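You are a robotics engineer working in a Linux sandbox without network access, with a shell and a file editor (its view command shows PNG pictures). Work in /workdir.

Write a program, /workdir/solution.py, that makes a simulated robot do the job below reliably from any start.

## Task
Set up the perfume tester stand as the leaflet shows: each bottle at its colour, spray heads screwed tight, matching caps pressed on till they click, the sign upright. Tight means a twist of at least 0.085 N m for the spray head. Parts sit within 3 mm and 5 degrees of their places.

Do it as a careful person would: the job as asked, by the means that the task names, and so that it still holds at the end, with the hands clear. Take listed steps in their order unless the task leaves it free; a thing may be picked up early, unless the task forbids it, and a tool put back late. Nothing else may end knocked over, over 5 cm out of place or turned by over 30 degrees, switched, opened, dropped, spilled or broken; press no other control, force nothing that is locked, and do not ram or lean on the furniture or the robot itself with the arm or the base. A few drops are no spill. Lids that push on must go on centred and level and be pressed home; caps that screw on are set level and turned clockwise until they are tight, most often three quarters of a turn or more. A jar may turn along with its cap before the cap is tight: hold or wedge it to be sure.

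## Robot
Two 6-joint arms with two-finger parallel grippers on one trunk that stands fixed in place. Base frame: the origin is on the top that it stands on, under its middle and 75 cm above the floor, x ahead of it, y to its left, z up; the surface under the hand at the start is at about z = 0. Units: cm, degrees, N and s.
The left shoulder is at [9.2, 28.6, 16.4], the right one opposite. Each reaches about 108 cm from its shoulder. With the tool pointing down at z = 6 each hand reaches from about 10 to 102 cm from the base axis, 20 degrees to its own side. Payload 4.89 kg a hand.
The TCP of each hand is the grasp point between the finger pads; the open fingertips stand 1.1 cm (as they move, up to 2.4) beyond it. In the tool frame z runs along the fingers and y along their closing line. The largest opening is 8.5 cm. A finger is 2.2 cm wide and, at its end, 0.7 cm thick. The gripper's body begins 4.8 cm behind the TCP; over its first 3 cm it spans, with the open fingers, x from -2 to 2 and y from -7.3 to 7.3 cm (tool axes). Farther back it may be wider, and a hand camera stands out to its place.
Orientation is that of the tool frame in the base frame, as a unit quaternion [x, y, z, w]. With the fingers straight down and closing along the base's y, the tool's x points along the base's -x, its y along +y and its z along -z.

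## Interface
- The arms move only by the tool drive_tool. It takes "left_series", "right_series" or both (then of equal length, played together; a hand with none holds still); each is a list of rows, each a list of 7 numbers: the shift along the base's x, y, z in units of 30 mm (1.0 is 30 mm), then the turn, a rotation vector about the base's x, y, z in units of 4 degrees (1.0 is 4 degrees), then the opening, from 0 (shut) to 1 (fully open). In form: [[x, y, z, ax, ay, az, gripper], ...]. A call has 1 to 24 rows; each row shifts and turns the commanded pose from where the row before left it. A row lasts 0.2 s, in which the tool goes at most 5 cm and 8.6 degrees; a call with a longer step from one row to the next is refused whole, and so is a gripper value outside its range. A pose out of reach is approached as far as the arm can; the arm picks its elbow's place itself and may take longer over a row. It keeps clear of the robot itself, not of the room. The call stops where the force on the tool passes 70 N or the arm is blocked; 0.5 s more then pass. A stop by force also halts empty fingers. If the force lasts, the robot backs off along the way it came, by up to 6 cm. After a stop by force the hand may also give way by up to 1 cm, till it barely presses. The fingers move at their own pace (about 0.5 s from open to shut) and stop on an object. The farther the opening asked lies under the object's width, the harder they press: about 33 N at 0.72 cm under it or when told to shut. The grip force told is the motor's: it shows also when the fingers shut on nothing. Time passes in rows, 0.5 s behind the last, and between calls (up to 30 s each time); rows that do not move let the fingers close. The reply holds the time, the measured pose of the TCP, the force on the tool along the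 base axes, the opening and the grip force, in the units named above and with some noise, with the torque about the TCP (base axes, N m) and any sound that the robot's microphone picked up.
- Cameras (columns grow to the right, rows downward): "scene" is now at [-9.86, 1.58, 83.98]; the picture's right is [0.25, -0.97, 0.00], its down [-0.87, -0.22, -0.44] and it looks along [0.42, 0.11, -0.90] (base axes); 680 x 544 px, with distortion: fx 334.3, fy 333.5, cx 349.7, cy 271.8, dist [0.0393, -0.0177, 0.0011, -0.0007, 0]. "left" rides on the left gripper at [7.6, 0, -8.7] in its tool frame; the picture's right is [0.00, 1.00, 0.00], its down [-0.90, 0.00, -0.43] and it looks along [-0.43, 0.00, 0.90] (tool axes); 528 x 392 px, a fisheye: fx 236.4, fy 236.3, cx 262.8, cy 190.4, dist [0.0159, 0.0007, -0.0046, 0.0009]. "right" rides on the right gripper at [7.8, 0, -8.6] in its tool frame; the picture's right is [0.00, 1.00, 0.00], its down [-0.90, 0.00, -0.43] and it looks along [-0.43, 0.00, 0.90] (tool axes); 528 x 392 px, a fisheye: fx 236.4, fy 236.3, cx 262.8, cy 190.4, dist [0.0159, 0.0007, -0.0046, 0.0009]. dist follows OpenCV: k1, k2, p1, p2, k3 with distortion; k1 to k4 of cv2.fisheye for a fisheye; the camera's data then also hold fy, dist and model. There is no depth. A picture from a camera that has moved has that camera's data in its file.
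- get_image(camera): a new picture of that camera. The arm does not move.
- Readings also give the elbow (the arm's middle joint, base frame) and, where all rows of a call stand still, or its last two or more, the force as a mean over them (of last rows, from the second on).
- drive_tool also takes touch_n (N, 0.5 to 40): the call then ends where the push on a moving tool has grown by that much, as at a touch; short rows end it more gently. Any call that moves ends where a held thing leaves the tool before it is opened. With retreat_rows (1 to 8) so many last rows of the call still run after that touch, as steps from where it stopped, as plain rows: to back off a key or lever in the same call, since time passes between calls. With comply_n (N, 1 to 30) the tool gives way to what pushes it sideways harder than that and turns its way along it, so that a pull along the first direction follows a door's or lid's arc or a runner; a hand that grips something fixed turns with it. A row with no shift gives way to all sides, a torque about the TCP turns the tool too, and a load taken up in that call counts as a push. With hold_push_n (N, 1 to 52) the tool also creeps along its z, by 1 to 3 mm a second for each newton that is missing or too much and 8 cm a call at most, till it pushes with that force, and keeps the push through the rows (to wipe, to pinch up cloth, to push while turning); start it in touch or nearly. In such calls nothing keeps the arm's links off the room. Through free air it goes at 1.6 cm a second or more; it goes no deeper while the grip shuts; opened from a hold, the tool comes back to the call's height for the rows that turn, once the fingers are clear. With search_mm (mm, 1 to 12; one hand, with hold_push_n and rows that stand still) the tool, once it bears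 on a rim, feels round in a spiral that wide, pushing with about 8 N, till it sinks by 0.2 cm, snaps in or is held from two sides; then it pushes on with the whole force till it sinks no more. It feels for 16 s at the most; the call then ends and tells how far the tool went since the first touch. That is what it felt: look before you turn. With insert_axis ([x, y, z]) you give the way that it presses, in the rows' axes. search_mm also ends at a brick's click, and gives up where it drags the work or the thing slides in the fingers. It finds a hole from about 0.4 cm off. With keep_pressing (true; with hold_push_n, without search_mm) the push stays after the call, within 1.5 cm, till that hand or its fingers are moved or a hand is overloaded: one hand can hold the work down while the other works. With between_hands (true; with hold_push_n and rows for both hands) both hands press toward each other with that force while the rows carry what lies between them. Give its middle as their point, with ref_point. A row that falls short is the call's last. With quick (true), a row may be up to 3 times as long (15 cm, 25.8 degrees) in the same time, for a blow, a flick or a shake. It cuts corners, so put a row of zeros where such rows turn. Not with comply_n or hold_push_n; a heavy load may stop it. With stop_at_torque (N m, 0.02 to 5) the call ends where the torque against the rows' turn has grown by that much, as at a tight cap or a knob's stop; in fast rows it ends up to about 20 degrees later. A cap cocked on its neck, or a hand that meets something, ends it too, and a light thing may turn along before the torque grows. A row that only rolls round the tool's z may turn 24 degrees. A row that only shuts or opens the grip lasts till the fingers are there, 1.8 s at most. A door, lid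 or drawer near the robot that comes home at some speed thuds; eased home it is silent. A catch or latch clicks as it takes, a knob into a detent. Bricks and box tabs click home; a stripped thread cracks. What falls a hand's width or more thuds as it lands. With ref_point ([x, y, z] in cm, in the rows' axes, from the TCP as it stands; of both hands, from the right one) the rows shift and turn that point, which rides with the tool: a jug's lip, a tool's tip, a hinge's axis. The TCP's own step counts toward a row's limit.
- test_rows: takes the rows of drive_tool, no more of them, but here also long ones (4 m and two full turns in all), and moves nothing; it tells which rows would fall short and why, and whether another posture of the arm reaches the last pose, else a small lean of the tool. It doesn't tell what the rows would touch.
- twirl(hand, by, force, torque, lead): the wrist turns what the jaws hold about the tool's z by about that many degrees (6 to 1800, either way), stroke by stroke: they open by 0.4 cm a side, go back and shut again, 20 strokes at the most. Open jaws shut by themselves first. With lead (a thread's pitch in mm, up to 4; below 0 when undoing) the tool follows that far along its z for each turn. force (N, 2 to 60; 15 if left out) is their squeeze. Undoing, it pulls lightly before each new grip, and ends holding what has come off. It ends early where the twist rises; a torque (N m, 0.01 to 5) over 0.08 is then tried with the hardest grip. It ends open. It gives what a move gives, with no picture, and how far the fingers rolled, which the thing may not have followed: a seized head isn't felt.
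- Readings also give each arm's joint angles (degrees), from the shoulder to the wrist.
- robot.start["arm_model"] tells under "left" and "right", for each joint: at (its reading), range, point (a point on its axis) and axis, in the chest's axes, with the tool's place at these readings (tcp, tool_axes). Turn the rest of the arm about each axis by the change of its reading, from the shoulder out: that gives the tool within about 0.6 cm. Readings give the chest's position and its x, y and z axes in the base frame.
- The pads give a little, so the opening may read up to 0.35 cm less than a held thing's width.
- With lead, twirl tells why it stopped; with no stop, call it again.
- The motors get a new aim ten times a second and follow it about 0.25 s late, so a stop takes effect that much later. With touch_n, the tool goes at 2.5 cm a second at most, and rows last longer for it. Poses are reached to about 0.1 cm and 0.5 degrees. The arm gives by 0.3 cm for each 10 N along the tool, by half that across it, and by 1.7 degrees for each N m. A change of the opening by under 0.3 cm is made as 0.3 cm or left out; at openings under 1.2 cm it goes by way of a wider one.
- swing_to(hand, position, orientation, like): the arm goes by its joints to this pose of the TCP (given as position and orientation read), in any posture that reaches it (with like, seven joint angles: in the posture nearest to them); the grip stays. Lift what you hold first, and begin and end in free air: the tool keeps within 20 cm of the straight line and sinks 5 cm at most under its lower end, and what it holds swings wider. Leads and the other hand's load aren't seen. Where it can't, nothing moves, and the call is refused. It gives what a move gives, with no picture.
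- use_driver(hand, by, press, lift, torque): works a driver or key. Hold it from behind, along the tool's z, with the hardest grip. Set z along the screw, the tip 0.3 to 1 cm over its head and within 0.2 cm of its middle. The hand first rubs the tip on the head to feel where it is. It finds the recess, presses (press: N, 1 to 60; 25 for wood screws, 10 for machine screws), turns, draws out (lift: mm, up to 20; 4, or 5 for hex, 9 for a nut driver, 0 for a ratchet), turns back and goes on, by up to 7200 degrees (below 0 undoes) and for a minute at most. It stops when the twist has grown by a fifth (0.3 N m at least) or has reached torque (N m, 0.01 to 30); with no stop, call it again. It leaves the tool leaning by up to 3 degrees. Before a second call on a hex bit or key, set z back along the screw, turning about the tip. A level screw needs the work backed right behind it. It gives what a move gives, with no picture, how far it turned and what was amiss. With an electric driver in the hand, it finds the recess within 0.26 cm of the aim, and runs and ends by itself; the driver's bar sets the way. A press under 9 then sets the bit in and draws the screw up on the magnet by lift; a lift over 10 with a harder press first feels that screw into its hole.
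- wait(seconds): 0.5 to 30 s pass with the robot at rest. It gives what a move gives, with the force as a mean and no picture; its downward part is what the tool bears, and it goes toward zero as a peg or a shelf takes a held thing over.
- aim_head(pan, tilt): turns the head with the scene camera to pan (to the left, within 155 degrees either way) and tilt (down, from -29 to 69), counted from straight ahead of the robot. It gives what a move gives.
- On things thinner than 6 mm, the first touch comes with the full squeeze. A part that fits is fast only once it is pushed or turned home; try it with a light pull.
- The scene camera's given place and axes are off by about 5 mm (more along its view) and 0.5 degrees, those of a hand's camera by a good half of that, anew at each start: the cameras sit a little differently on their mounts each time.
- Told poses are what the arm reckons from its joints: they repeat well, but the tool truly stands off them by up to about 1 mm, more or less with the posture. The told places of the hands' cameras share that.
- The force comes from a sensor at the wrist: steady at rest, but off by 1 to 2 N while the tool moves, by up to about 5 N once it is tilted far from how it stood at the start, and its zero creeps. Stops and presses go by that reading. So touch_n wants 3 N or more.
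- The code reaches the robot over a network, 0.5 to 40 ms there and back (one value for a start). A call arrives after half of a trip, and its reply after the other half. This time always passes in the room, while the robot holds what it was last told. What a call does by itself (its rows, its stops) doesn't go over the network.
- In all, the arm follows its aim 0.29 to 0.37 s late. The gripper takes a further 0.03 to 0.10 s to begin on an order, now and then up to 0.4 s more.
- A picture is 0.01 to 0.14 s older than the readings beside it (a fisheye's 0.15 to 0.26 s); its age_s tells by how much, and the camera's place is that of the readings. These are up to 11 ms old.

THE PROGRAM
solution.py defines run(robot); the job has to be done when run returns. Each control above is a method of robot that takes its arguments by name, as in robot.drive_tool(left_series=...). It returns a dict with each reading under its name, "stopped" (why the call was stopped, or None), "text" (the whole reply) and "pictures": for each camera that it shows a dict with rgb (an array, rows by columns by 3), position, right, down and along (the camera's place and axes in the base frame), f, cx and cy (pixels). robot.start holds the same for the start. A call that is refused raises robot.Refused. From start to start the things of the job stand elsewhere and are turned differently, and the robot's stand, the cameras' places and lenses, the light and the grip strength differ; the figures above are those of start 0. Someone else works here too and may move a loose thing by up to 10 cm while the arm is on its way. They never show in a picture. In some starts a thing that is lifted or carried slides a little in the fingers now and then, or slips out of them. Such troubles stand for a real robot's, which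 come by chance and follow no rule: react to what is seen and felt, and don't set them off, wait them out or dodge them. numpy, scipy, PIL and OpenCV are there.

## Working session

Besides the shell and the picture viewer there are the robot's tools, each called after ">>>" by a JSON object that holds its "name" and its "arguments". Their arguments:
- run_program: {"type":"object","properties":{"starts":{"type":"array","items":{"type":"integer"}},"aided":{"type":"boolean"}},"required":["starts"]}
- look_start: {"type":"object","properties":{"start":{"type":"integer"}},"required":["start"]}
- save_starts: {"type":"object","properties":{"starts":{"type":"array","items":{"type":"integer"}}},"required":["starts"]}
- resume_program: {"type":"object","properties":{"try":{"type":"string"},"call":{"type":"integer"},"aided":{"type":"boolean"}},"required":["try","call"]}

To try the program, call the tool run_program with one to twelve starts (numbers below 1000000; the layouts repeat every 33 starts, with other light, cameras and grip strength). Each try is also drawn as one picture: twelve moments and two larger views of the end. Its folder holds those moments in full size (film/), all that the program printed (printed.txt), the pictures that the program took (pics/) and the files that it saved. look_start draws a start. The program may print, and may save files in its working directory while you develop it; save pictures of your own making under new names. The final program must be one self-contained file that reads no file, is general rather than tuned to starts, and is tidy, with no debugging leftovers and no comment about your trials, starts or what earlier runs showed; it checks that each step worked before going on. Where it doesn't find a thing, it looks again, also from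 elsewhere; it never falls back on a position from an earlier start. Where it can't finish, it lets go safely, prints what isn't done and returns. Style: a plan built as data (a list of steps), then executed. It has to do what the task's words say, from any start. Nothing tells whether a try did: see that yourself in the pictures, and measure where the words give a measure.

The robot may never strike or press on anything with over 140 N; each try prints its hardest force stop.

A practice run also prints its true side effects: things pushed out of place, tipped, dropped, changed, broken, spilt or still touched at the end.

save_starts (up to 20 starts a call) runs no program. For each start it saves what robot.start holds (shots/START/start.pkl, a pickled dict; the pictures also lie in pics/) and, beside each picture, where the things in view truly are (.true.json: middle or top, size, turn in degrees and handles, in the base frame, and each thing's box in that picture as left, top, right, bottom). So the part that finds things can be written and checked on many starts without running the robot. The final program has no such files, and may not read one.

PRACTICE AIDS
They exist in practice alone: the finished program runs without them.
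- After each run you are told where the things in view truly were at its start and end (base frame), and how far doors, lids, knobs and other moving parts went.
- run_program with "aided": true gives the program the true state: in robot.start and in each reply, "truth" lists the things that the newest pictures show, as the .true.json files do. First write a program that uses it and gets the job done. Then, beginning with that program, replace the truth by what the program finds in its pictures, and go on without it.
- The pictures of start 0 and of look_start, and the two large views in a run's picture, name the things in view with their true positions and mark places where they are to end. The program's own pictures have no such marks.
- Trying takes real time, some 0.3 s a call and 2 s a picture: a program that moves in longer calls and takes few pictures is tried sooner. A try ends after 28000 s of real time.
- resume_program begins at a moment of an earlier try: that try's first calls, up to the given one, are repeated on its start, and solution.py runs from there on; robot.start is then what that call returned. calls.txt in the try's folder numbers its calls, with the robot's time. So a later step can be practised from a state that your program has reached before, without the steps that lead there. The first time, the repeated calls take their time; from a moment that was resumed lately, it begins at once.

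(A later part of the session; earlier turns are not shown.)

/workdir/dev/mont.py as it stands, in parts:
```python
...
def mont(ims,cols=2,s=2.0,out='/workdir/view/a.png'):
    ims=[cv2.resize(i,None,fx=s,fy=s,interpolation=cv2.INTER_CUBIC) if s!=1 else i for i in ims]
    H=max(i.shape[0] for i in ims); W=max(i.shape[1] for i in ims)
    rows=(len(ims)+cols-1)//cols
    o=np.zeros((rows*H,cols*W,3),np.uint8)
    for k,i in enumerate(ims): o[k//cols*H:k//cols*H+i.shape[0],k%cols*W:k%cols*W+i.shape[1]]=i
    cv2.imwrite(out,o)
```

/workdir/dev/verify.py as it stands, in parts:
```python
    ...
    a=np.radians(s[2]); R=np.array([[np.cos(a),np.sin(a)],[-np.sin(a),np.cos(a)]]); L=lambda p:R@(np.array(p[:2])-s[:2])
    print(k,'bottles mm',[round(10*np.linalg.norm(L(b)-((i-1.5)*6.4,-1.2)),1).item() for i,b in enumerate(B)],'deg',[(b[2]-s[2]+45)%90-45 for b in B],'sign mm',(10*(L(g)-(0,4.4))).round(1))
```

>>> {"name": "run_program", "arguments": {"starts": [3022,3024,3025,3027,3028,3030,3031,3033,3034,3009,3003,3004]}}

```text
start 3022: the program ran to its end; ended at 1132 s after 440 calls; force stops 0; side effects: none; picture: runs/039_start3022/film.png
truly, at the start (base frame, cm): tester stand middle [23.5, -10.9, 1.8], turned -55.0 degrees; pink rose tester middle [28.0, 20.4, 4.6], turned -90.0 degrees; yellow lemon tester middle [30.9, 38.4, 4.6], turned -141.0 degrees; blue ocean tester middle [28.1, 4.9, 1.8], turned -35.0 degrees; green mint tester middle [28.0, 27.6, 4.6], turned -90.0 degrees; scent sign middle [40.5, 31.0, 8.3], turned -90.0 degrees; spray head middle [38.2, 41.5, 1.1], turned -31.0 degrees; pink tester cap middle [21.3, 27.6, 2.7], turned -90.0 degrees; spray head middle [34.8, 27.6, 5.0], turned -90.0 degrees; yellow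 tester cap middle [21.6, 14.5, 2.7], turned 92.0 degrees; spray head middle [39.3, 19.7, 2.0], turned -41.0 degrees; blue tester cap middle [20.8, 36.7, 2.7], turned -55.0 degrees; spray head middle [39.9, 2.1, 1.2], turned 122.0 degrees; green tester cap middle [19.8, 20.0, 2.7], turned -86.0 degrees; tester stand leaflet middle [56.0, 16.5, 13.3], turned -90.0 degrees; perfume bottle trigger middle [66.2, -13.8, 2.9], turned to -0.0 degrees (shut 0.0, open 16.0)
truly, at the end (base frame, cm): tester stand middle [23.5, -10.9, 1.8], turned -55.0 degrees; pink rose tester middle [17.0, -3.7, 5.0], turned -144.0 degrees; yellow lemon tester middle [20.7, -9.0, 5.0], turned -146.0 degrees; blue ocean tester middle [24.3, -14.2, 5.0], turned -55.0 degrees; green mint tester middle [27.9, -19.5, 5.0], turned -145.0 degrees; scent sign middle [26.9, -8.5, 9.1], turned -55.0 degrees; pink tester cap middle [17.0, -3.7, 9.3], turned -130.0 degrees; yellow tester cap middle [20.7, -9.0, 9.3], turned 75.0 degrees; blue tester cap middle [24.3, -14.2, 9.3], turned -115.0 degrees; green tester cap middle [27.9, -19.5, 9.3], turned -122.0 degrees; tester stand leaflet middle [56.0, 16.5, 13.3], turned -90.0 degrees; folded sweatshirt middle [87.4, 28.6, 13.8], turned -101.0 degrees
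truly, parts that move: perfume bottle trigger turns from 0 (shut) to 16 (open) degrees: -0 at the start, -0 to -0 on the way, -0 at the end
The tester stand is set up.

start 3024: the program ran to its end; ended at 1170 s after 410 calls; force stops 0; side effects: none; picture: runs/039_start3024/film.png
truly, at the start (base frame, cm): tester stand middle [29.5, -11.6, 1.8], turned -93.0 degrees; pink rose tester middle [28.0, 20.4, 4.6], turned -90.0 degrees; yellow lemon tester middle [28.0, 34.8, 4.6], turned -90.0 degrees; blue ocean tester middle [28.0, 13.2, 4.6], turned -90.0 degrees; green mint tester middle [28.0, 27.6, 4.6], turned -90.0 degrees; scent sign middle [40.5, 31.0, 8.3], turned -90.0 degrees; spray head middle [30.3, 43.3, 1.2], turned -66.0 degrees; pink tester cap middle [21.3, 27.6, 2.7], turned -90.0 degrees; spray head middle [38.1, 30.6, 2.0], turned -15.0 degrees; yellow tester cap middle [21.3, 13.2, 2.7], turned -90.0 degrees; spray head middle [31.8, 18.2, 2.0], turned 11.0 degrees; blue tester cap middle [22.3, 33.9, 2.7], turned -2.0 degrees; spray head middle [38.8, 14.0, 2.0], turned 139.0 degrees; green tester cap middle [22.9, 18.5, 2.7], turned -104.0 degrees; tester stand leaflet middle [56.2, 17.8, 13.3], turned -91.0 degrees; perfume bottle trigger middle [66.2, -13.8, 2.9], turned to -0.0 degrees (shut 0.0, open 16.0)
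truly, at the end (base frame, cm): tester stand middle [29.5, -11.6, 1.8], turned -93.0 degrees; pink rose tester middle [28.8, -2.0, 5.0], turned -92.0 degrees; yellow lemon tester middle [28.5, -8.4, 5.0], turned 177.0 degrees; blue ocean tester middle [28.2, -14.7, 5.0], turned 179.0 degrees; green mint tester middle [27.9, -21.2, 5.0], turned 177.0 degrees; scent sign middle [34.1, -11.8, 9.1], turned -93.0 degrees; pink tester cap middle [28.8, -2.0, 9.3], turned -138.0 degrees; yellow tester cap middle [28.5, -8.4, 9.3], turned -137.0 degrees; blue tester cap middle [28.2, -14.7, 9.3], turned -40.0 degrees; green tester cap middle [27.9, -21.2, 9.3], turned -140.0 degrees; tester stand leaflet middle [56.2, 17.8, 13.3], turned -91.0 degrees; folded sweatshirt middle [87.4, 28.6, 13.8], turned -101.0 degrees
truly, parts that move: perfume bottle trigger turns from 0 (shut) to 16 (open) degrees: -0 at the start, -0 to -0 on the way, -0 at the end
seat the yellow cap: the yellow cap isn't where it was
The tester stand is set up.

start 3025: the program ran to its end; ended at 968 s after 348 calls; force stops 0; side effects: none; picture: runs/039_start3025/film.png
truly, at the start (base frame, cm): tester stand middle [31.5, -9.7, 1.8], turned -86.0 degrees; pink rose tester middle [28.0, 20.4, 4.6], turned -90.0 degrees; yellow lemon tester middle [28.0, 34.8, 4.6], turned -90.0 degrees; blue ocean tester middle [28.3, 10.4, 4.6], turned -30.0 degrees; green mint tester middle [28.0, 27.6, 4.6], turned -90.0 degrees; scent sign middle [40.5, 31.0, 8.3], turned -90.0 degrees; spray head middle [34.8, 34.8, 5.0], turned -90.0 degrees; pink tester cap middle [21.3, 27.6, 2.7], turned -90.0 degrees; spray head middle [34.8, 27.6, 5.0], turned -90.0 degrees; yellow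 tester cap middle [21.3, 13.2, 2.7], turned -90.0 degrees; spray head middle [38.6, 19.7, 2.0], turned -159.0 degrees; blue tester cap middle [21.3, 34.8, 2.7], turned -90.0 degrees; spray head middle [38.8, 10.2, 2.0], turned -156.0 degrees; green tester cap middle [21.4, 18.7, 2.7], turned 1.0 degrees; tester stand leaflet middle [55.2, 17.2, 13.3], turned -90.0 degrees; perfume bottle trigger middle [66.2, -13.8, 2.9], turned to -0.0 degrees (shut 0.0, open 16.0)
truly, at the end (base frame, cm): tester stand middle [31.5, -9.7, 1.8], turned -86.0 degrees; pink rose tester middle [29.6, -0.2, 5.0], turned -176.0 degrees; yellow lemon tester middle [30.0, -6.6, 5.0], turned -176.0 degrees; blue ocean tester middle [30.5, -13.0, 5.0], turned -87.0 degrees; green mint tester middle [30.9, -19.4, 5.0], turned -175.0 degrees; scent sign middle [35.8, -9.4, 9.1], turned -86.0 degrees; pink tester cap middle [29.6, -0.2, 9.3], turned -129.0 degrees; yellow tester cap middle [30.0, -6.6, 9.3], turned -95.0 degrees; blue tester cap middle [30.5, -13.0, 9.3], turned 57.0 degrees; green tester cap middle [30.9, -19.4, 9.3], turned -22.0 degrees; tester stand leaflet middle [55.2, 17.2, 13.3], turned -90.0 degrees; folded sweatshirt middle [87.4, 28.6, 13.8], turned -101.0 degrees
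truly, parts that move: perfume bottle trigger turns from 0 (shut) to 16 (open) degrees: -0 at the start, -0 to -0 on the way, -0 at the end
The tester stand is set up.

start 3027: the program ran to its end; ended at 978 s after 374 calls; force stops 0; side effects: none; picture: runs/039_start3027/film.png
truly, at the start (base frame, cm): tester stand middle [24.8, -11.4, 1.8], turned 155.0 degrees; pink rose tester middle [25.0, 21.2, 4.6], turned 114.0 degrees; yellow lemon tester middle [28.0, 34.8, 4.6], turned -90.0 degrees; blue ocean tester middle [28.0, 13.2, 4.6], turned -90.0 degrees; green mint tester middle [28.0, 27.6, 4.6], turned -90.0 degrees; scent sign middle [40.5, 31.0, 8.3], turned -90.0 degrees; spray head middle [34.8, 34.8, 5.0], turned -90.0 degrees; pink tester cap middle [21.3, 27.6, 2.7], turned -90.0 degrees; spray head middle [34.8, 27.6, 5.0], turned -90.0 degrees; yellow tester cap middle [19.0, 6.0, 1.6], turned 174.0 degrees; spray head middle [38.9, 17.5, 2.0], turned 176.0 degrees; blue tester cap middle [21.3, 34.8, 2.7], turned -90.0 degrees; spray head middle [36.1, 6.1, 1.2], turned 130.0 degrees; green tester cap middle [18.7, 18.4, 2.7], turned -39.0 degrees; tester stand leaflet middle [54.8, 16.8, 13.3], turned -88.0 degrees; perfume bottle trigger middle [66.2, -13.8, 2.9], turned to -0.0 degrees (shut 0.0, open 16.0)
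truly, at the end (base frame, cm): tester stand middle [24.8, -11.4, 1.8], turned 155.0 degrees; pink rose tester middle [34.0, -14.4, 5.0], turned 66.0 degrees; yellow lemon tester middle [28.2, -11.7, 5.0], turned -114.0 degrees; blue ocean tester middle [22.5, -9.0, 5.0], turned -115.0 degrees; green mint tester middle [16.6, -6.3, 5.0], turned -114.0 degrees; scent sign middle [22.9, -15.5, 9.1], turned 155.0 degrees; pink tester cap middle [34.0, -14.4, 9.3], turned -135.0 degrees; yellow tester cap middle [28.2, -11.7, 9.3], turned 2.0 degrees; blue tester cap middle [22.5, -9.0, 9.3], turned 55.0 degrees; green tester cap middle [16.6, -6.3, 9.3], turned -65.0 degrees; tester stand leaflet middle [54.8, 16.8, 13.3], turned -88.0 degrees; folded sweatshirt middle [87.4, 28.6, 13.8], turned -101.0 degrees
truly, parts that move: perfume bottle trigger turns from 0 (shut) to 16 (open) degrees: -0 at the start, -0 to -0 on the way, -0 at the end
The tester stand is set up.

start 3028: the program ran to its end; ended at 1009 s after 372 calls; force stops 0; side effects: none; picture: runs/039_start3028/film.png
truly, at the start (base frame, cm): tester stand middle [29.6, -10.8, 1.8], turned 49.0 degrees; pink rose tester middle [28.0, 20.4, 4.6], turned -90.0 degrees; yellow lemon tester middle [29.6, 37.8, 4.6], turned -20.0 degrees; blue ocean tester middle [28.0, 13.2, 4.6], turned -90.0 degrees; green mint tester middle [28.0, 27.6, 4.6], turned -90.0 degrees; scent sign middle [40.5, 31.0, 8.3], turned -90.0 degrees; spray head middle [35.7, 42.4, 1.2], turned 103.0 degrees; pink tester cap middle [21.3, 27.6, 2.7], turned -90.0 degrees; spray head middle [34.8, 27.6, 5.0], turned -90.0 degrees; yellow tester cap middle [21.3, 13.2, 2.7], turned -90.0 degrees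; spray head middle [38.2, 23.2, 2.0], turned 5.0 degrees; blue tester cap middle [22.3, 32.8, 2.7], turned -113.0 degrees; spray head middle [35.4, 4.4, 1.2], turned -52.0 degrees; green tester cap middle [19.7, 22.9, 2.7], turned 96.0 degrees; tester stand leaflet middle [54.5, 16.6, 13.3], turned -91.0 degrees; tester parts board middle [30.5, 24.0, 2.9], turned -90.0 degrees
truly, at the end (base frame, cm): tester stand middle [29.6, -10.8, 1.8], turned 49.0 degrees; pink rose tester middle [24.2, -18.8, 5.0], turned -132.0 degrees; yellow lemon tester middle [28.4, -14.0, 5.0], turned -40.0 degrees; blue ocean tester middle [32.7, -9.2, 5.0], turned -131.0 degrees; green mint tester middle [36.9, -4.4, 5.0], turned -131.0 degrees; scent sign middle [26.4, -8.0, 9.1], turned 49.0 degrees; pink tester cap middle [24.2, -18.8, 9.3], turned -54.0 degrees; yellow tester cap middle [28.4, -14.0, 9.3], turned -104.0 degrees; blue tester cap middle [32.7, -9.2, 9.3], turned -136.0 degrees; green tester cap middle [36.9, -4.4, 9.3], turned 71.0 degrees; tester stand leaflet middle [54.5, 16.6, 13.3], turned -91.0 degrees
truly, parts that move: perfume bottle trigger turns from 0 (shut) to 16 (open) degrees: -0 at the start, -0 to -0 on the way, -0 at the end
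The tester stand is set up.

start 3030: the program ran to its end; ended at 973 s after 359 calls; force stops 0; side effects: none; picture: runs/039_start3030/film.png
truly, at the start (base frame, cm): tester stand middle [23.0, -12.7, 1.8], turned -148.0 degrees; pink rose tester middle [25.4, 22.7, 4.6], turned -92.0 degrees; yellow lemon tester middle [29.7, 37.2, 4.6], turned -14.0 degrees; blue ocean tester middle [30.1, 14.2, 4.6], turned -17.0 degrees; green mint tester middle [28.0, 27.6, 4.6], turned -90.0 degrees; scent sign middle [40.5, 31.0, 8.3], turned -90.0 degrees; spray head middle [38.0, 34.0, 2.0], turned -178.0 degrees; pink tester cap middle [21.3, 27.6, 2.7], turned -90.0 degrees; spray head middle [34.8, 27.6, 5.0], turned -90.0 degrees; yellow tester cap middle [20.5, 15.0, 2.7], turned 169.0 degrees; spray head middle [34.8, 20.4, 5.0], turned -90.0 degrees; blue tester cap middle [21.7, 37.4, 2.7], turned 144.0 degrees; spray head middle [38.6, 14.8, 2.0], turned -24.0 degrees; green tester cap middle [19.7, 21.5, 2.7], turned 41.0 degrees; tester stand leaflet middle [54.5, 15.4, 13.3], turned -89.0 degrees; perfume bottle trigger middle [66.2, -13.8, 2.9], turned to -0.0 degrees (shut 0.0, open 16.0)
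truly, at the end (base frame, cm): tester stand middle [23.0, -12.7, 1.8], turned -148.0 degrees; pink rose tester middle [30.5, -6.6, 5.0], turned -57.0 degrees; yellow lemon tester middle [25.1, -10.0, 5.0], turned -58.0 degrees; blue ocean tester middle [19.7, -13.4, 5.0], turned -57.0 degrees; green mint tester middle [14.3, -16.8, 5.0], turned -147.0 degrees; scent sign middle [25.2, -16.3, 9.1], turned -148.0 degrees; pink tester cap middle [30.5, -6.6, 9.3], turned -118.0 degrees; yellow tester cap middle [25.1, -10.0, 9.3], turned 143.0 degrees; blue tester cap middle [19.7, -13.4, 9.3], turned -77.0 degrees; green tester cap middle [14.3, -16.8, 9.3], turned -6.0 degrees; tester stand leaflet middle [54.5, 15.4, 13.3], turned -89.0 degrees
truly, parts that move: perfume bottle trigger turns from 0 (shut) to 16 (open) degrees: -0 at the start, -0 to -0 on the way, -0 at the end
The tester stand is set up.

start 3031: the program ran to its end; ended at 1105 s after 400 calls; force stops 0; side effects: none; picture: runs/039_start3031/film.png
truly, at the start (base frame, cm): tester stand middle [30.0, -7.8, 1.8], turned 61.0 degrees; pink rose tester middle [28.0, 20.4, 4.6], turned -90.0 degrees; yellow lemon tester middle [30.1, 41.2, 4.1], turned -116.0 degrees; blue ocean tester middle [29.9, 11.2, 4.6], turned -28.0 degrees; green mint tester middle [27.2, 33.2, 4.6], turned -134.0 degrees; scent sign middle [40.5, 31.0, 8.3], turned -90.0 degrees; spray head middle [38.1, 42.7, 1.2], turned 37.0 degrees; pink tester cap middle [21.3, 27.6, 2.7], turned -90.0 degrees; spray head middle [34.8, 27.6, 5.0], turned -90.0 degrees; yellow tester cap middle [22.4, 15.1, 2.7], turned 23.0 degrees; spray head middle [31.7, 22.2, 2.0], turned 10.0 degrees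; blue tester cap middle [21.7, 42.5, 1.6], turned 177.0 degrees; spray head middle [36.9, 10.2, 1.2], turned -2.0 degrees; green tester cap middle [21.3, 20.4, 2.7], turned -90.0 degrees; perfume bottle trigger middle [66.2, -13.8, 2.9], turned to -0.0 degrees (shut 0.0, open 16.0); perfume spray bottle middle [62.9, -20.7, 2.9], turned 173.0 degrees
truly, at the end (base frame, cm): tester stand middle [30.0, -7.8, 1.8], turned 61.0 degrees; pink rose tester middle [26.5, -16.8, 5.0], turned -117.0 degrees; yellow lemon tester middle [29.5, -11.2, 5.0], turned 62.0 degrees; blue ocean tester middle [32.6, -5.6, 5.0], turned -27.0 degrees; green mint tester middle [35.6, 0.1, 5.0], turned 153.0 degrees; scent sign middle [26.0, -5.7, 9.1], turned 62.0 degrees; pink tester cap middle [26.5, -16.8, 9.3], turned -145.0 degrees; yellow tester cap middle [29.5, -11.2, 9.3], turned 12.0 degrees; blue tester cap middle [32.6, -5.6, 9.3], turned 147.0 degrees; green tester cap middle [35.6, 0.1, 9.3], turned -115.0 degrees; tester stand leaflet middle [55.6, 14.9, 13.3], turned -88.0 degrees; folded sweatshirt middle [87.4, 28.6, 13.8], turned -101.0 degrees
truly, parts that move: perfume bottle trigger turns from 0 (shut) to 16 (open) degrees: -0 at the start, -0 to -0 on the way, -0 at the end
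The tester stand is set up.

start 3033: the program ran to its end; ended at 1019 s after 372 calls; force stops 0; side effects: none; picture: runs/039_start3033/film.png
truly, at the start (base frame, cm): tester stand middle [30.2, -6.9, 1.8], turned -100.0 degrees; pink rose tester middle [27.7, 18.9, 4.6], turned 62.0 degrees; yellow lemon tester middle [28.6, 33.3, 4.6], turned -140.0 degrees; blue ocean tester middle [28.0, 13.2, 4.6], turned -90.0 degrees; green mint tester middle [27.7, 25.8, 4.6], turned -92.0 degrees; scent sign middle [40.6, 31.0, 8.3], turned -90.0 degrees; spray head middle [30.5, 42.1, 1.2], turned -65.0 degrees; pink tester cap middle [21.3, 27.6, 2.7], turned -90.0 degrees; spray head middle [34.8, 27.6, 5.0], turned -90.0 degrees; yellow tester cap middle [19.1, 13.9, 2.7], turned 147.0 degrees; spray head middle [34.8, 20.4, 5.0], turned -90.0 degrees; blue tester cap middle [22.4, 34.0, 2.7], turned 111.0 degrees; spray head middle [38.3, 15.7, 2.0], turned -10.0 degrees; green tester cap middle [19.5, 22.3, 2.7], turned 142.0 degrees; tester stand leaflet middle [55.3, 18.5, 13.3], turned -93.0 degrees; tester parts board middle [30.5, 24.0, 2.9], turned -90.0 degrees
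truly, at the end (base frame, cm): tester stand middle [30.1, -6.8, 1.8], turned -100.0 degrees; pink rose tester middle [30.7, 2.9, 5.0], turned -10.0 degrees; yellow lemon tester middle [29.6, -3.4, 5.0], turned 81.0 degrees; blue ocean tester middle [28.4, -9.8, 5.0], turned 170.0 degrees; green mint tester middle [27.3, -16.0, 5.0], turned 170.0 degrees; scent sign middle [34.3, -7.5, 9.1], turned -100.0 degrees; pink tester cap middle [30.7, 2.9, 9.3], turned -58.0 degrees; yellow tester cap middle [29.6, -3.4, 9.3], turned 137.0 degrees; blue tester cap middle [28.4, -9.8, 9.3], turned 89.0 degrees; green tester cap middle [27.3, -16.0, 9.3], turned 106.0 degrees; tester stand leaflet middle [55.3, 18.5, 13.3], turned -93.0 degrees; folded sweatshirt middle [87.4, 28.6, 13.8], turned -101.0 degrees
truly, parts that move: perfume bottle trigger turns from 0 (shut) to 16 (open) degrees: -0 at the start, -0 to -0 on the way, -0 at the end
seat the blue spray head: the spray head isn't where it was
The tester stand is set up.

start 3034: the program ran to its end; ended at 1030 s after 362 calls; force stops 0; side effects: none; picture: runs/039_start3034/film.png
truly, at the start (base frame, cm): tester stand middle [29.5, -15.7, 1.8], turned -3.0 degrees; pink rose tester middle [28.0, 20.4, 4.6], turned -90.0 degrees; yellow lemon tester middle [28.0, 34.8, 4.6], turned -90.0 degrees; blue ocean tester middle [30.1, 7.1, 3.8], turned -1.0 degrees; green mint tester middle [31.6, 25.6, 4.6], turned -179.0 degrees; scent sign middle [40.5, 31.0, 8.3], turned -90.0 degrees; spray head middle [34.8, 34.8, 5.0], turned -90.0 degrees; pink tester cap middle [21.3, 27.6, 2.7], turned -90.0 degrees; spray head middle [37.9, 25.6, 2.0], turned -11.0 degrees; yellow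 tester cap middle [19.6, 7.1, 1.9], turned -13.0 degrees; spray head middle [38.2, 17.5, 2.0], turned -3.0 degrees; blue tester cap middle [21.3, 34.8, 2.7], turned -90.0 degrees; spray head middle [36.4, 8.9, 1.2], turned -9.0 degrees; green tester cap middle [21.3, 20.4, 2.7], turned -90.0 degrees; tester stand leaflet middle [55.6, 23.6, 13.3], turned -92.0 degrees; perfume spray bottle middle [62.9, -20.7, 2.9], turned 173.0 degrees
truly, at the end (base frame, cm): tester stand middle [29.5, -15.7, 1.8], turned -3.0 degrees; pink rose tester middle [19.9, -16.4, 5.0], turned -92.0 degrees; yellow lemon tester middle [26.3, -16.8, 5.0], turned -92.0 degrees; blue ocean tester middle [32.7, -17.2, 5.0], turned -3.0 degrees; green mint tester middle [39.0, -17.5, 5.0], turned 178.0 degrees; scent sign middle [29.8, -11.2, 9.1], turned -3.0 degrees; pink tester cap middle [19.9, -16.4, 9.3], turned -154.0 degrees; yellow tester cap middle [26.3, -16.8, 9.3], turned -28.0 degrees; blue tester cap middle [32.7, -17.2, 9.3], turned 64.0 degrees; green tester cap middle [39.0, -17.5, 9.3], turned -108.0 degrees; tester stand leaflet middle [55.6, 23.6, 13.3], turned -92.0 degrees
truly, parts that move: perfume bottle trigger turns from 0 (shut) to 16 (open) degrees: -0 at the start, -0 to -0 on the way, -0 at the end
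The tester stand is set up.

start 3009: the program ran to its end; ended at 932 s after 341 calls; force stops 0; side effects: none; picture: runs/039_start3009/film.png
truly, at the start (base frame, cm): tester stand middle [32.4, -9.9, 1.8], turned 90.0 degrees; pink rose tester middle [26.3, 22.3, 4.6], turned -10.0 degrees; yellow lemon tester middle [29.0, 33.6, 4.6], turned 149.0 degrees; blue ocean tester middle [28.0, 13.2, 4.6], turned -90.0 degrees; green mint tester middle [28.0, 27.6, 4.6], turned -90.0 degrees; scent sign middle [40.5, 31.0, 8.3], turned -90.0 degrees; spray head middle [34.4, 43.1, 1.2], turned 149.0 degrees; pink tester cap middle [21.3, 27.6, 2.7], turned -90.0 degrees; spray head middle [34.8, 27.6, 5.0], turned -90.0 degrees; yellow tester cap middle [21.3, 10.5, 2.7], turned -27.0 degrees; spray head middle [34.8, 20.4, 5.0], turned -90.0 degrees; blue tester cap middle [24.7, 40.4, 2.3], turned -10.0 degrees; spray head middle [39.3, 18.6, 2.0], turned -35.0 degrees; green tester cap middle [21.3, 20.4, 2.7], turned -90.0 degrees; tester stand leaflet middle [55.3, 17.6, 13.3], turned -91.0 degrees; perfume bottle trigger middle [66.2, -13.8, 2.9], turned to -0.0 degrees (shut 0.0, open 16.0)
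truly, at the end (base frame, cm): tester stand middle [32.4, -9.9, 1.8], turned 90.0 degrees; pink rose tester middle [33.6, -19.5, 5.0], turned 1.0 degrees; yellow lemon tester middle [33.6, -13.2, 5.0], turned 0.0 degrees; blue ocean tester middle [33.6, -6.7, 5.0], turned -180.0 degrees; green mint tester middle [33.6, -0.4, 5.0], turned -179.0 degrees; scent sign middle [27.9, -9.9, 9.1], turned 90.0 degrees; pink tester cap middle [33.6, -19.5, 9.3], turned -149.0 degrees; yellow tester cap middle [33.6, -13.2, 9.3], turned -32.0 degrees; blue tester cap middle [33.6, -6.7, 9.3], turned -9.0 degrees; green tester cap middle [33.6, -0.4, 9.3], turned -109.0 degrees; tester stand leaflet middle [55.3, 17.6, 13.3], turned -91.0 degrees; folded sweatshirt middle [87.4, 28.6, 13.8], turned -101.0 degrees
truly, parts that move: perfume bottle trigger turns from 0 (shut) to 16 (open) degrees: -0 at the start, -0 to -0 on the way, -0 at the end
The tester stand is set up.

start 3003: the program ran to its end; ended at 906 s after 333 calls; force stops 0; side effects: none; picture: runs/039_start3003/film.png
truly, at the start (base frame, cm): tester stand middle [27.5, -17.6, 1.8], turned -179.0 degrees; pink rose tester middle [28.0, 20.4, 4.6], turned -90.0 degrees; yellow lemon tester middle [28.0, 34.8, 4.6], turned -90.0 degrees; blue ocean tester middle [28.0, 13.2, 4.6], turned -90.0 degrees; green mint tester middle [28.0, 27.6, 4.6], turned -90.0 degrees; scent sign middle [40.5, 31.0, 8.3], turned -90.0 degrees; spray head middle [32.5, 44.0, 1.2], turned -168.0 degrees; pink tester cap middle [22.9, 26.6, 2.7], turned 102.0 degrees; spray head middle [34.8, 27.6, 5.0], turned -90.0 degrees; yellow tester cap middle [20.0, 10.7, 2.7], turned 35.0 degrees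; spray head middle [34.8, 20.4, 5.0], turned -90.0 degrees; blue tester cap middle [21.3, 34.8, 2.7], turned -90.0 degrees; spray head middle [38.5, 14.1, 2.0], turned -6.0 degrees; green tester cap middle [22.6, 21.1, 2.7], turned 126.0 degrees; perfume bottle trigger middle [66.2, -13.8, 2.9], turned to -0.0 degrees (shut 0.0, open 16.0); perfume spray bottle middle [62.9, -20.7, 2.9], turned 173.0 degrees
truly, at the end (base frame, cm): tester stand middle [27.5, -17.7, 1.8], turned -179.0 degrees; pink rose tester middle [37.1, -16.3, 5.0], turned -178.0 degrees; yellow lemon tester middle [30.7, -16.4, 5.0], turned -88.0 degrees; blue ocean tester middle [24.3, -16.5, 5.0], turned -88.0 degrees; green mint tester middle [17.9, -16.6, 5.0], turned -88.0 degrees; scent sign middle [27.5, -22.2, 9.1], turned -179.0 degrees; pink tester cap middle [37.1, -16.3, 9.3], turned 115.0 degrees; yellow tester cap middle [30.7, -16.4, 9.3], turned 14.0 degrees; blue tester cap middle [24.3, -16.5, 9.3], turned 58.0 degrees; green tester cap middle [17.9, -16.6, 9.3], turned 92.0 degrees; tester stand leaflet middle [55.6, 15.4, 13.3], turned -87.0 degrees
truly, parts that move: perfume bottle trigger turns from 0 (shut) to 16 (open) degrees: -0 at the start, -0 to -0 on the way, -0 at the end
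The tester stand is set up.

start 3004: the program ran to its end; ended at 1229 s after 495 calls; force stops 0; side effects: none; picture: runs/039_start3004/film.png
truly, at the start (base frame, cm): tester stand middle [29.1, -10.3, 1.8], turned -105.0 degrees; pink rose tester middle [28.0, 20.4, 4.6], turned -90.0 degrees; yellow lemon tester middle [29.2, 44.1, 1.8], turned -87.0 degrees; blue ocean tester middle [31.4, 12.3, 4.6], turned 12.0 degrees; green mint tester middle [29.4, 26.0, 4.6], turned 65.0 degrees; scent sign middle [40.6, 31.0, 8.3], turned -90.0 degrees; spray head middle [34.0, 38.4, 4.8], turned -101.0 degrees; pink tester cap middle [21.5, 26.4, 2.7], turned 81.0 degrees; spray head middle [34.8, 27.6, 5.0], turned -90.0 degrees; yellow tester cap middle [20.2, 6.1, 1.6], turned -171.0 degrees; spray head middle [34.8, 20.4, 5.0], turned -90.0 degrees; blue tester cap middle [22.8, 38.4, 2.7], turned -180.0 degrees; spray head middle [37.3, 10.8, 2.0], turned 147.0 degrees; green tester cap middle [19.8, 19.2, 2.7], turned 57.0 degrees; perfume bottle trigger middle [66.2, -13.8, 2.9], turned to -0.0 degrees (shut 0.0, open 16.0); tester stand leaflet middle [55.3, 16.0, 13.3], turned -89.0 degrees
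truly, at the end (base frame, cm): tester stand middle [29.1, -10.3, 1.8], turned -105.0 degrees; pink rose tester middle [30.4, -0.7, 5.0], turned -14.0 degrees; yellow lemon tester middle [28.8, -6.9, 5.0], turned 166.0 degrees; blue ocean tester middle [27.1, -13.1, 5.0], turned -103.0 degrees; green mint tester middle [25.5, -19.3, 5.0], turned -15.0 degrees; scent sign middle [33.5, -11.4, 9.1], turned -105.0 degrees; pink tester cap middle [30.4, -0.7, 9.3], turned 39.0 degrees; yellow tester cap middle [28.8, -6.9, 9.3], turned -60.0 degrees; blue tester cap middle [27.1, -13.1, 9.3], turned 151.0 degrees; green tester cap middle [25.5, -19.3, 9.3], turned 31.0 degrees; tester stand leaflet middle [55.3, 16.0, 13.3], turned -89.0 degrees; folded sweatshirt middle [87.4, 28.6, 13.8], turned -101.0 degrees
truly, parts that move: perfume bottle trigger turns from 0 (shut) to 16 (open) degrees: -0 at the start, -0 to -0 on the way, -0 at the end
seat the pink spray head: the spray head isn't where it was
seat the pink spray head: the spray head isn't where it was
tighten the pink spray head: the fingers shut to 0.0 cm on the spray head
The tester stand is set up.
```

```bash
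cd /workdir/dev; python - <<'EOF'
import numpy as np
# stand x,y,turn; four bottles x,y,turn; sign x,y,turn  (true end positions of run 039)
D={3022:[23.5,-10.9,-55, 17.0,-3.7,-144, 20.7,-9.0,-146, 24.3,-14.2,-55, 27.9,-19.5,-145, 26.9,-8.5,-55],
3024:[29.5,-11.6,-93, 28.8,-2.0,-92, 28.5,-8.4,177, 28.2,-14.7,179, 27.9,-21.2,177, 34.1,-11.8,-93],
3025:[31.5,-9.7,-86, 29.6,-0.2,-176, 30.0,-6.6,-176, 30.5,-13.0,-87, 30.9,-19.4,-175, 35.8,-9.4,-86],
3027:[24.8,-11.4,155, 34.0,-14.4,66, 28.2,-11.7,-114, 22.5,-9.0,-115, 16.6,-6.3,-114, 22.9,-15.5,155],
3028:[29.6,-10.8,49, 24.2,-18.8,-132, 28.4,-14.0,-40, 32.7,-9.2,-131, 36.9,-4.4,-131, 26.4,-8.0,49],
3030:[23.0,-12.7,-148, 30.5,-6.6,-57, 25.1,-10.0,-58, 19.7,-13.4,-57, 14.3,-16.8,-147, 25.2,-16.3,-148],
3031:[30.0,-7.8,61, 26.5,-16.8,-117, 29.5,-11.2,62, 32.6,-5.6,-27, 35.6,0.1,153, 26.0,-5.7,62],
3033:[30.1,-6.8,-100, 30.7,2.9,-10, 29.6,-3.4,81, 28.4,-9.8,170, 27.3,-16.0,170, 34.3,-7.5,-100],
3034:[29.5,-15.7,-3, 19.9,-16.4,-92, 26.3,-16.8,-92, 32.7,-17.2,-3, 39.0,-17.5,178, 29.8,-11.2,-3],
3009:[32.4,-9.9,90, 33.6,-19.5,1, 33.6,-13.2,0, 33.6,-6.7,-180, 33.6,-0.4,-179, 27.9,-9.9,90],
3003:[27.5,-17.7,-179, 37.1,-16.3,-178, 30.7,-16.4,-88, 24.3,-16.5,-88, 17.9,-16.6,-88, 27.5,-22.2,-179],
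3004:[29.1,-10.3,-105, 30.4,-0.7,-14, 28.8,-6.9,166, 27.1,-13.1,-103, 25.5,-19.3,-15, 33.5,-11.4,-105]}
for k,v in D.items():
    v=np.reshape(v,(-1,3)); a=np.radians(v[0,2]); R=np.array([[np.cos(a),-np.sin(a)],[np.sin(a),np.cos(a)]])
    loc=(v[1:,:2]-v[0,:2])@R; want=np.array([[(i-1.5)*6.4,-1.2] for i in range(4)]+[[0,4.4]])
    d=10*np.linalg.norm(loc-want,axis=1); t=np.abs((v[1:,2]-v[0,2]+45)%90-45)
    print(k,'bottles mm',d[:4].round(1),'deg',t[:4].max(),'| sign mm %.1f deg %.0f'%(d[4],t[4]))
import cv2,glob; from mont import *
ims=[]
for k in D:
    P=sorted(glob.glob('/workdir/runs/039_start%d/pics/*_left.png'%k)); i=cv2.imread(P[-4])[20:280,130:400].copy(); cv2.putText(i,str(k),(5,18),0,0.6,(0,255,255),2); ims.append(i)
mont(ims,4,1.7)
P=sorted(glob.glob('/workdir/runs/039_start3004/pics/*_left.png')); print(' '.join(p.split('/')[-1][:3] for p in P))
EOF
cmp /workdir/solution.py final_v3.py && echo same; for r in ../runs/039_*; do echo -n "$(grep -c twirl $r/calls.txt) "; done
```

```text
3022 bottles mm [0.3 0.4 0.5 1.3] deg 1.0 | sign mm 2.4 deg 0
3024 bottles mm [0.5 0.7 0.7 1.3] deg 2.0 | sign mm 2.1 deg 0
3025 bottles mm [0.3 0.8 0.4 0.8] deg 1.0 | sign mm 0.9 deg 0
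3027 bottles mm [0.3 0.4 1.  0.5] deg 1.0 | sign mm 1.2 deg 0
3028 bottles mm [0.3 0.1 1.  1.1] deg 1.0 | sign mm 1.5 deg 0
3030 bottles mm [0.1 0.3 0.5 0.8] deg 1.0 | sign mm 1.9 deg 0
3031 bottles mm [1.1 0.2 0.2 1.3] deg 2.0 | sign mm 1.6 deg 1
3033 bottles mm [1.2 1.3 0.7 0.7] deg 1.0 | sign mm 1.5 deg 0
3034 bottles mm [0.5 0.9 1.5 1. ] deg 1.0 | sign mm 1.3 deg 0
3009 bottles mm [0. 1. 0. 1.] deg 1.0 | sign mm 1.0 deg 0
3003 bottles mm [0.4 0.5 0.6 0.7] deg 1.0 | sign mm 1.3 deg 0
3004 bottles mm [0.3 0.3 0.2 0.6] deg 2.0 | sign mm 1.5 deg 0
000 008 013 018 023 027 030 034 038 041 043 047 056 066 076 085 095 102 111 118 126 135 137 139 142 144 146 148 150 153 155 157 159 161 163 166 168 170 179 192 196 205 212 214 217 219 221 223 225 227 235 243 254 261 269 280 288 296 306 313 322 330 337 348 355 361 372 381 388 396 403 413 422 429 438 445 454 462 469 484 493 502 511 521 530 533 535 537 539 541 543 545
same
8 8 9 8 10 8 8 8 8 9 8 8 
```

View /workdir/view/a.png

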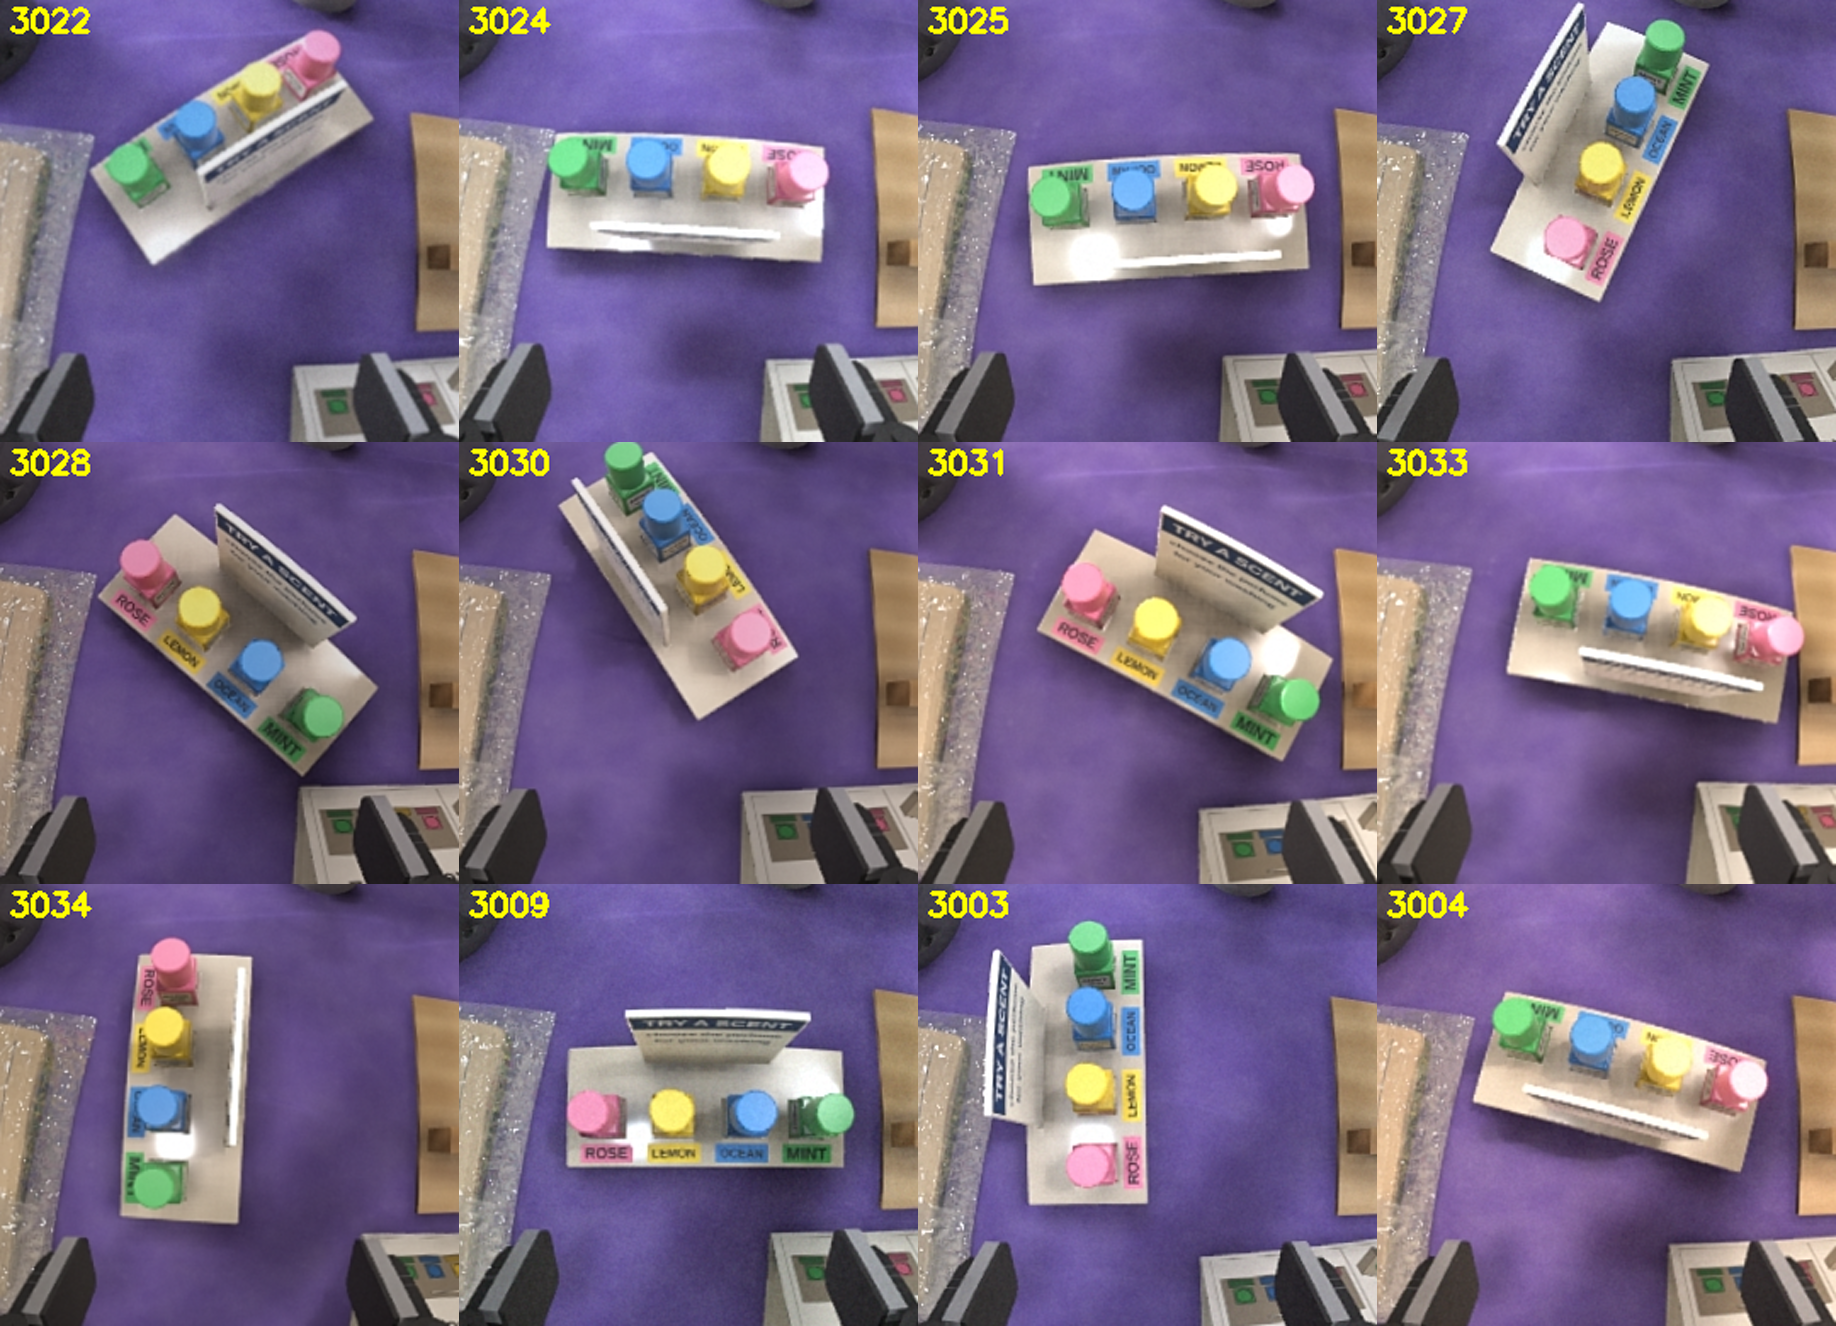

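View /workdir/runs/039_start3004/film.png

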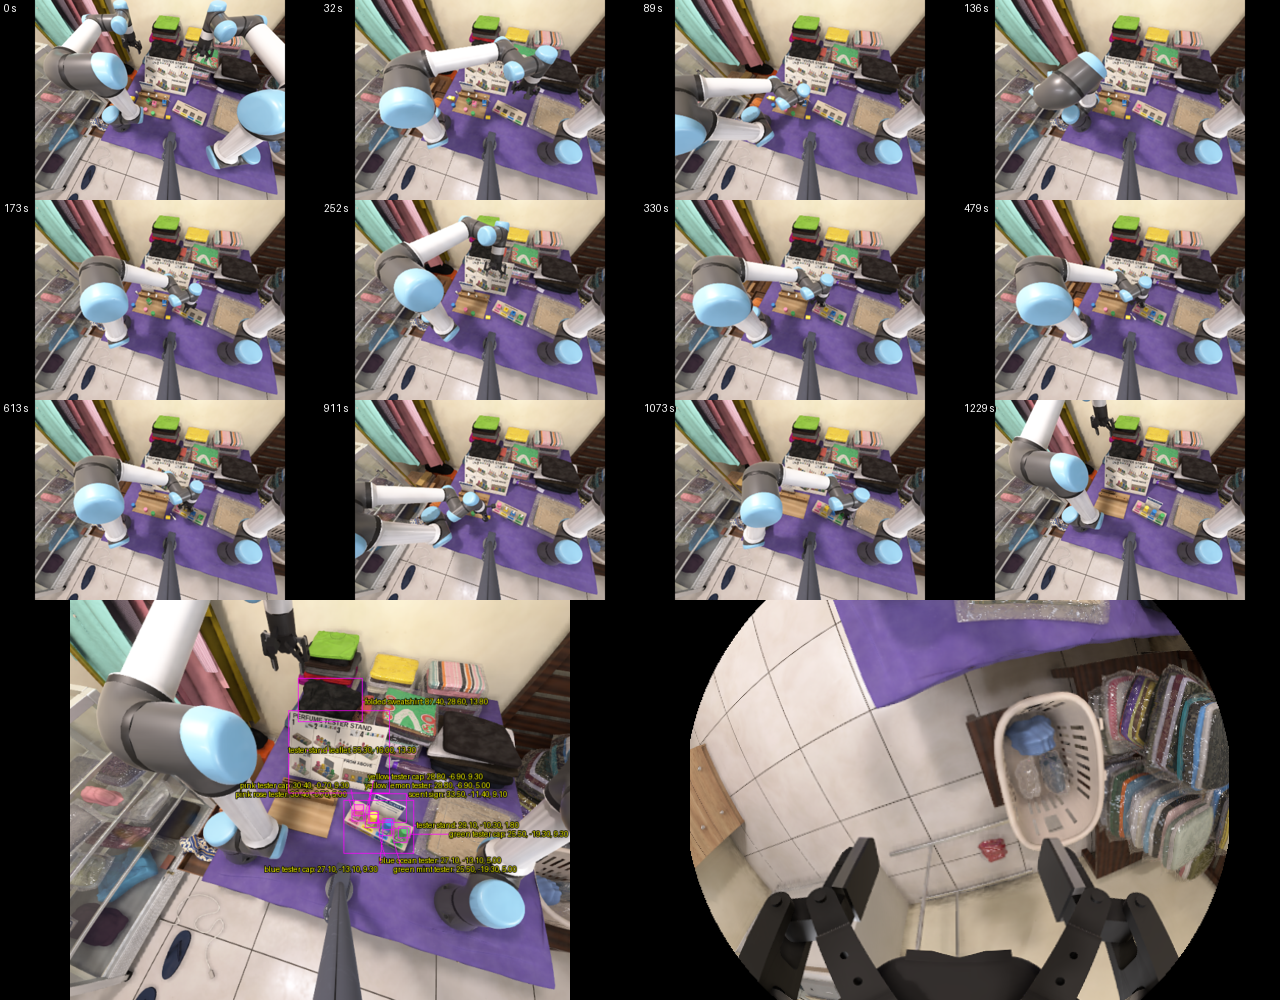

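```bash
cd /workdir/dev; python - <<'EOF'
import cv2,glob; from mont import *
ims=[]
for k in (13,135,139,153,157,170,179,192,196,205,212,217,235,243,254,269):
    i=cv2.imread('/workdir/runs/039_start3004/pics/%03d_left.png'%k); cv2.putText(i,str(k),(5,20),0,0.7,(0,255,255),2); ims.append(i)
mont(ims,4,0.95)
EOF
sed -n 120,200p ../runs/039_start3004/calls.txt | cut -c1-60 | tr '\n' ';'
```

```text
120 255.9 s get_image;121 258.4 s drive_tool;122 258.4 s get_image;123 261.2 s drive_tool;124 261.2 s get_image;125 267.9 s drive_tool;126 267.9 s get_image;127 272.6 s drive_tool;128 272.7 s get_image;129 274.8 s drive_tool;130 274.8 s get_image;131 277.1 s drive_tool;132 277.2 s get_image;133 279.5 s drive_tool;134 279.6 s get_image;135 281.7 s drive_tool;136 281.7 s get_image;137 284.2 s drive_tool;138 284.3 s get_image;139 287.0 s drive_tool;140 287.0 s get_image;141 293.7 s drive_tool;142 293.7 s get_image;143 296.0 s drive_tool;144 298.8 s drive_tool;145 299.9 s drive_tool;146 301.9 s drive_tool;147 303.2 s drive_tool;148 308.5 s drive_tool;149 310.1 s drive_tool;150 310.2 s get_image;151 311.4 s drive_tool;152 315.0 s drive_tool;153 330.0 s drive_tool;154 330.8 s drive_tool;155 332.3 s drive_tool;156 333.7 s drive_tool;157 351.0 s drive_tool;158 351.8 s drive_tool;159 352.9 s drive_tool;160 356.3 s drive_tool;161 356.3 s get_image;162 357.6 s drive_tool;163 359.4 s drive_tool;164 360.5 s drive_tool;165 360.5 s get_image;166 361.7 s drive_tool;167 366.8 s drive_tool;168 379.2 s drive_tool;169 380.1 s drive_tool;170 381.1 s drive_tool;171 383.0 s drive_tool;172 384.8 s drive_tool;173 384.9 s get_image;174 386.0 s drive_tool;175 388.2 s drive_tool;176 389.3 s drive_tool;177 390.5 s drive_tool;178 392.0 s drive_tool;179 395.7 s drive_tool;180 395.7 s get_image;181 398.0 s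 drive_tool;182 398.1 s get_image;183 400.2 s drive_tool;184 400.2 s get_image;185 402.6 s drive_tool;186 402.6 s get_image;187 404.5 s drive_tool;188 404.6 s get_image;189 407.1 s drive_tool;190 407.1 s get_image;191 409.9 s drive_tool;192 409.9 s get_image;193 420.5 s drive_tool;194 420.5 s get_image;195 422.5 s drive_tool;196 425.4 s drive_tool;197 426.6 s drive_tool;198 428.7 s drive_tool;199 430.0 s drive_tool;200 432.8 s drive_tool;
```

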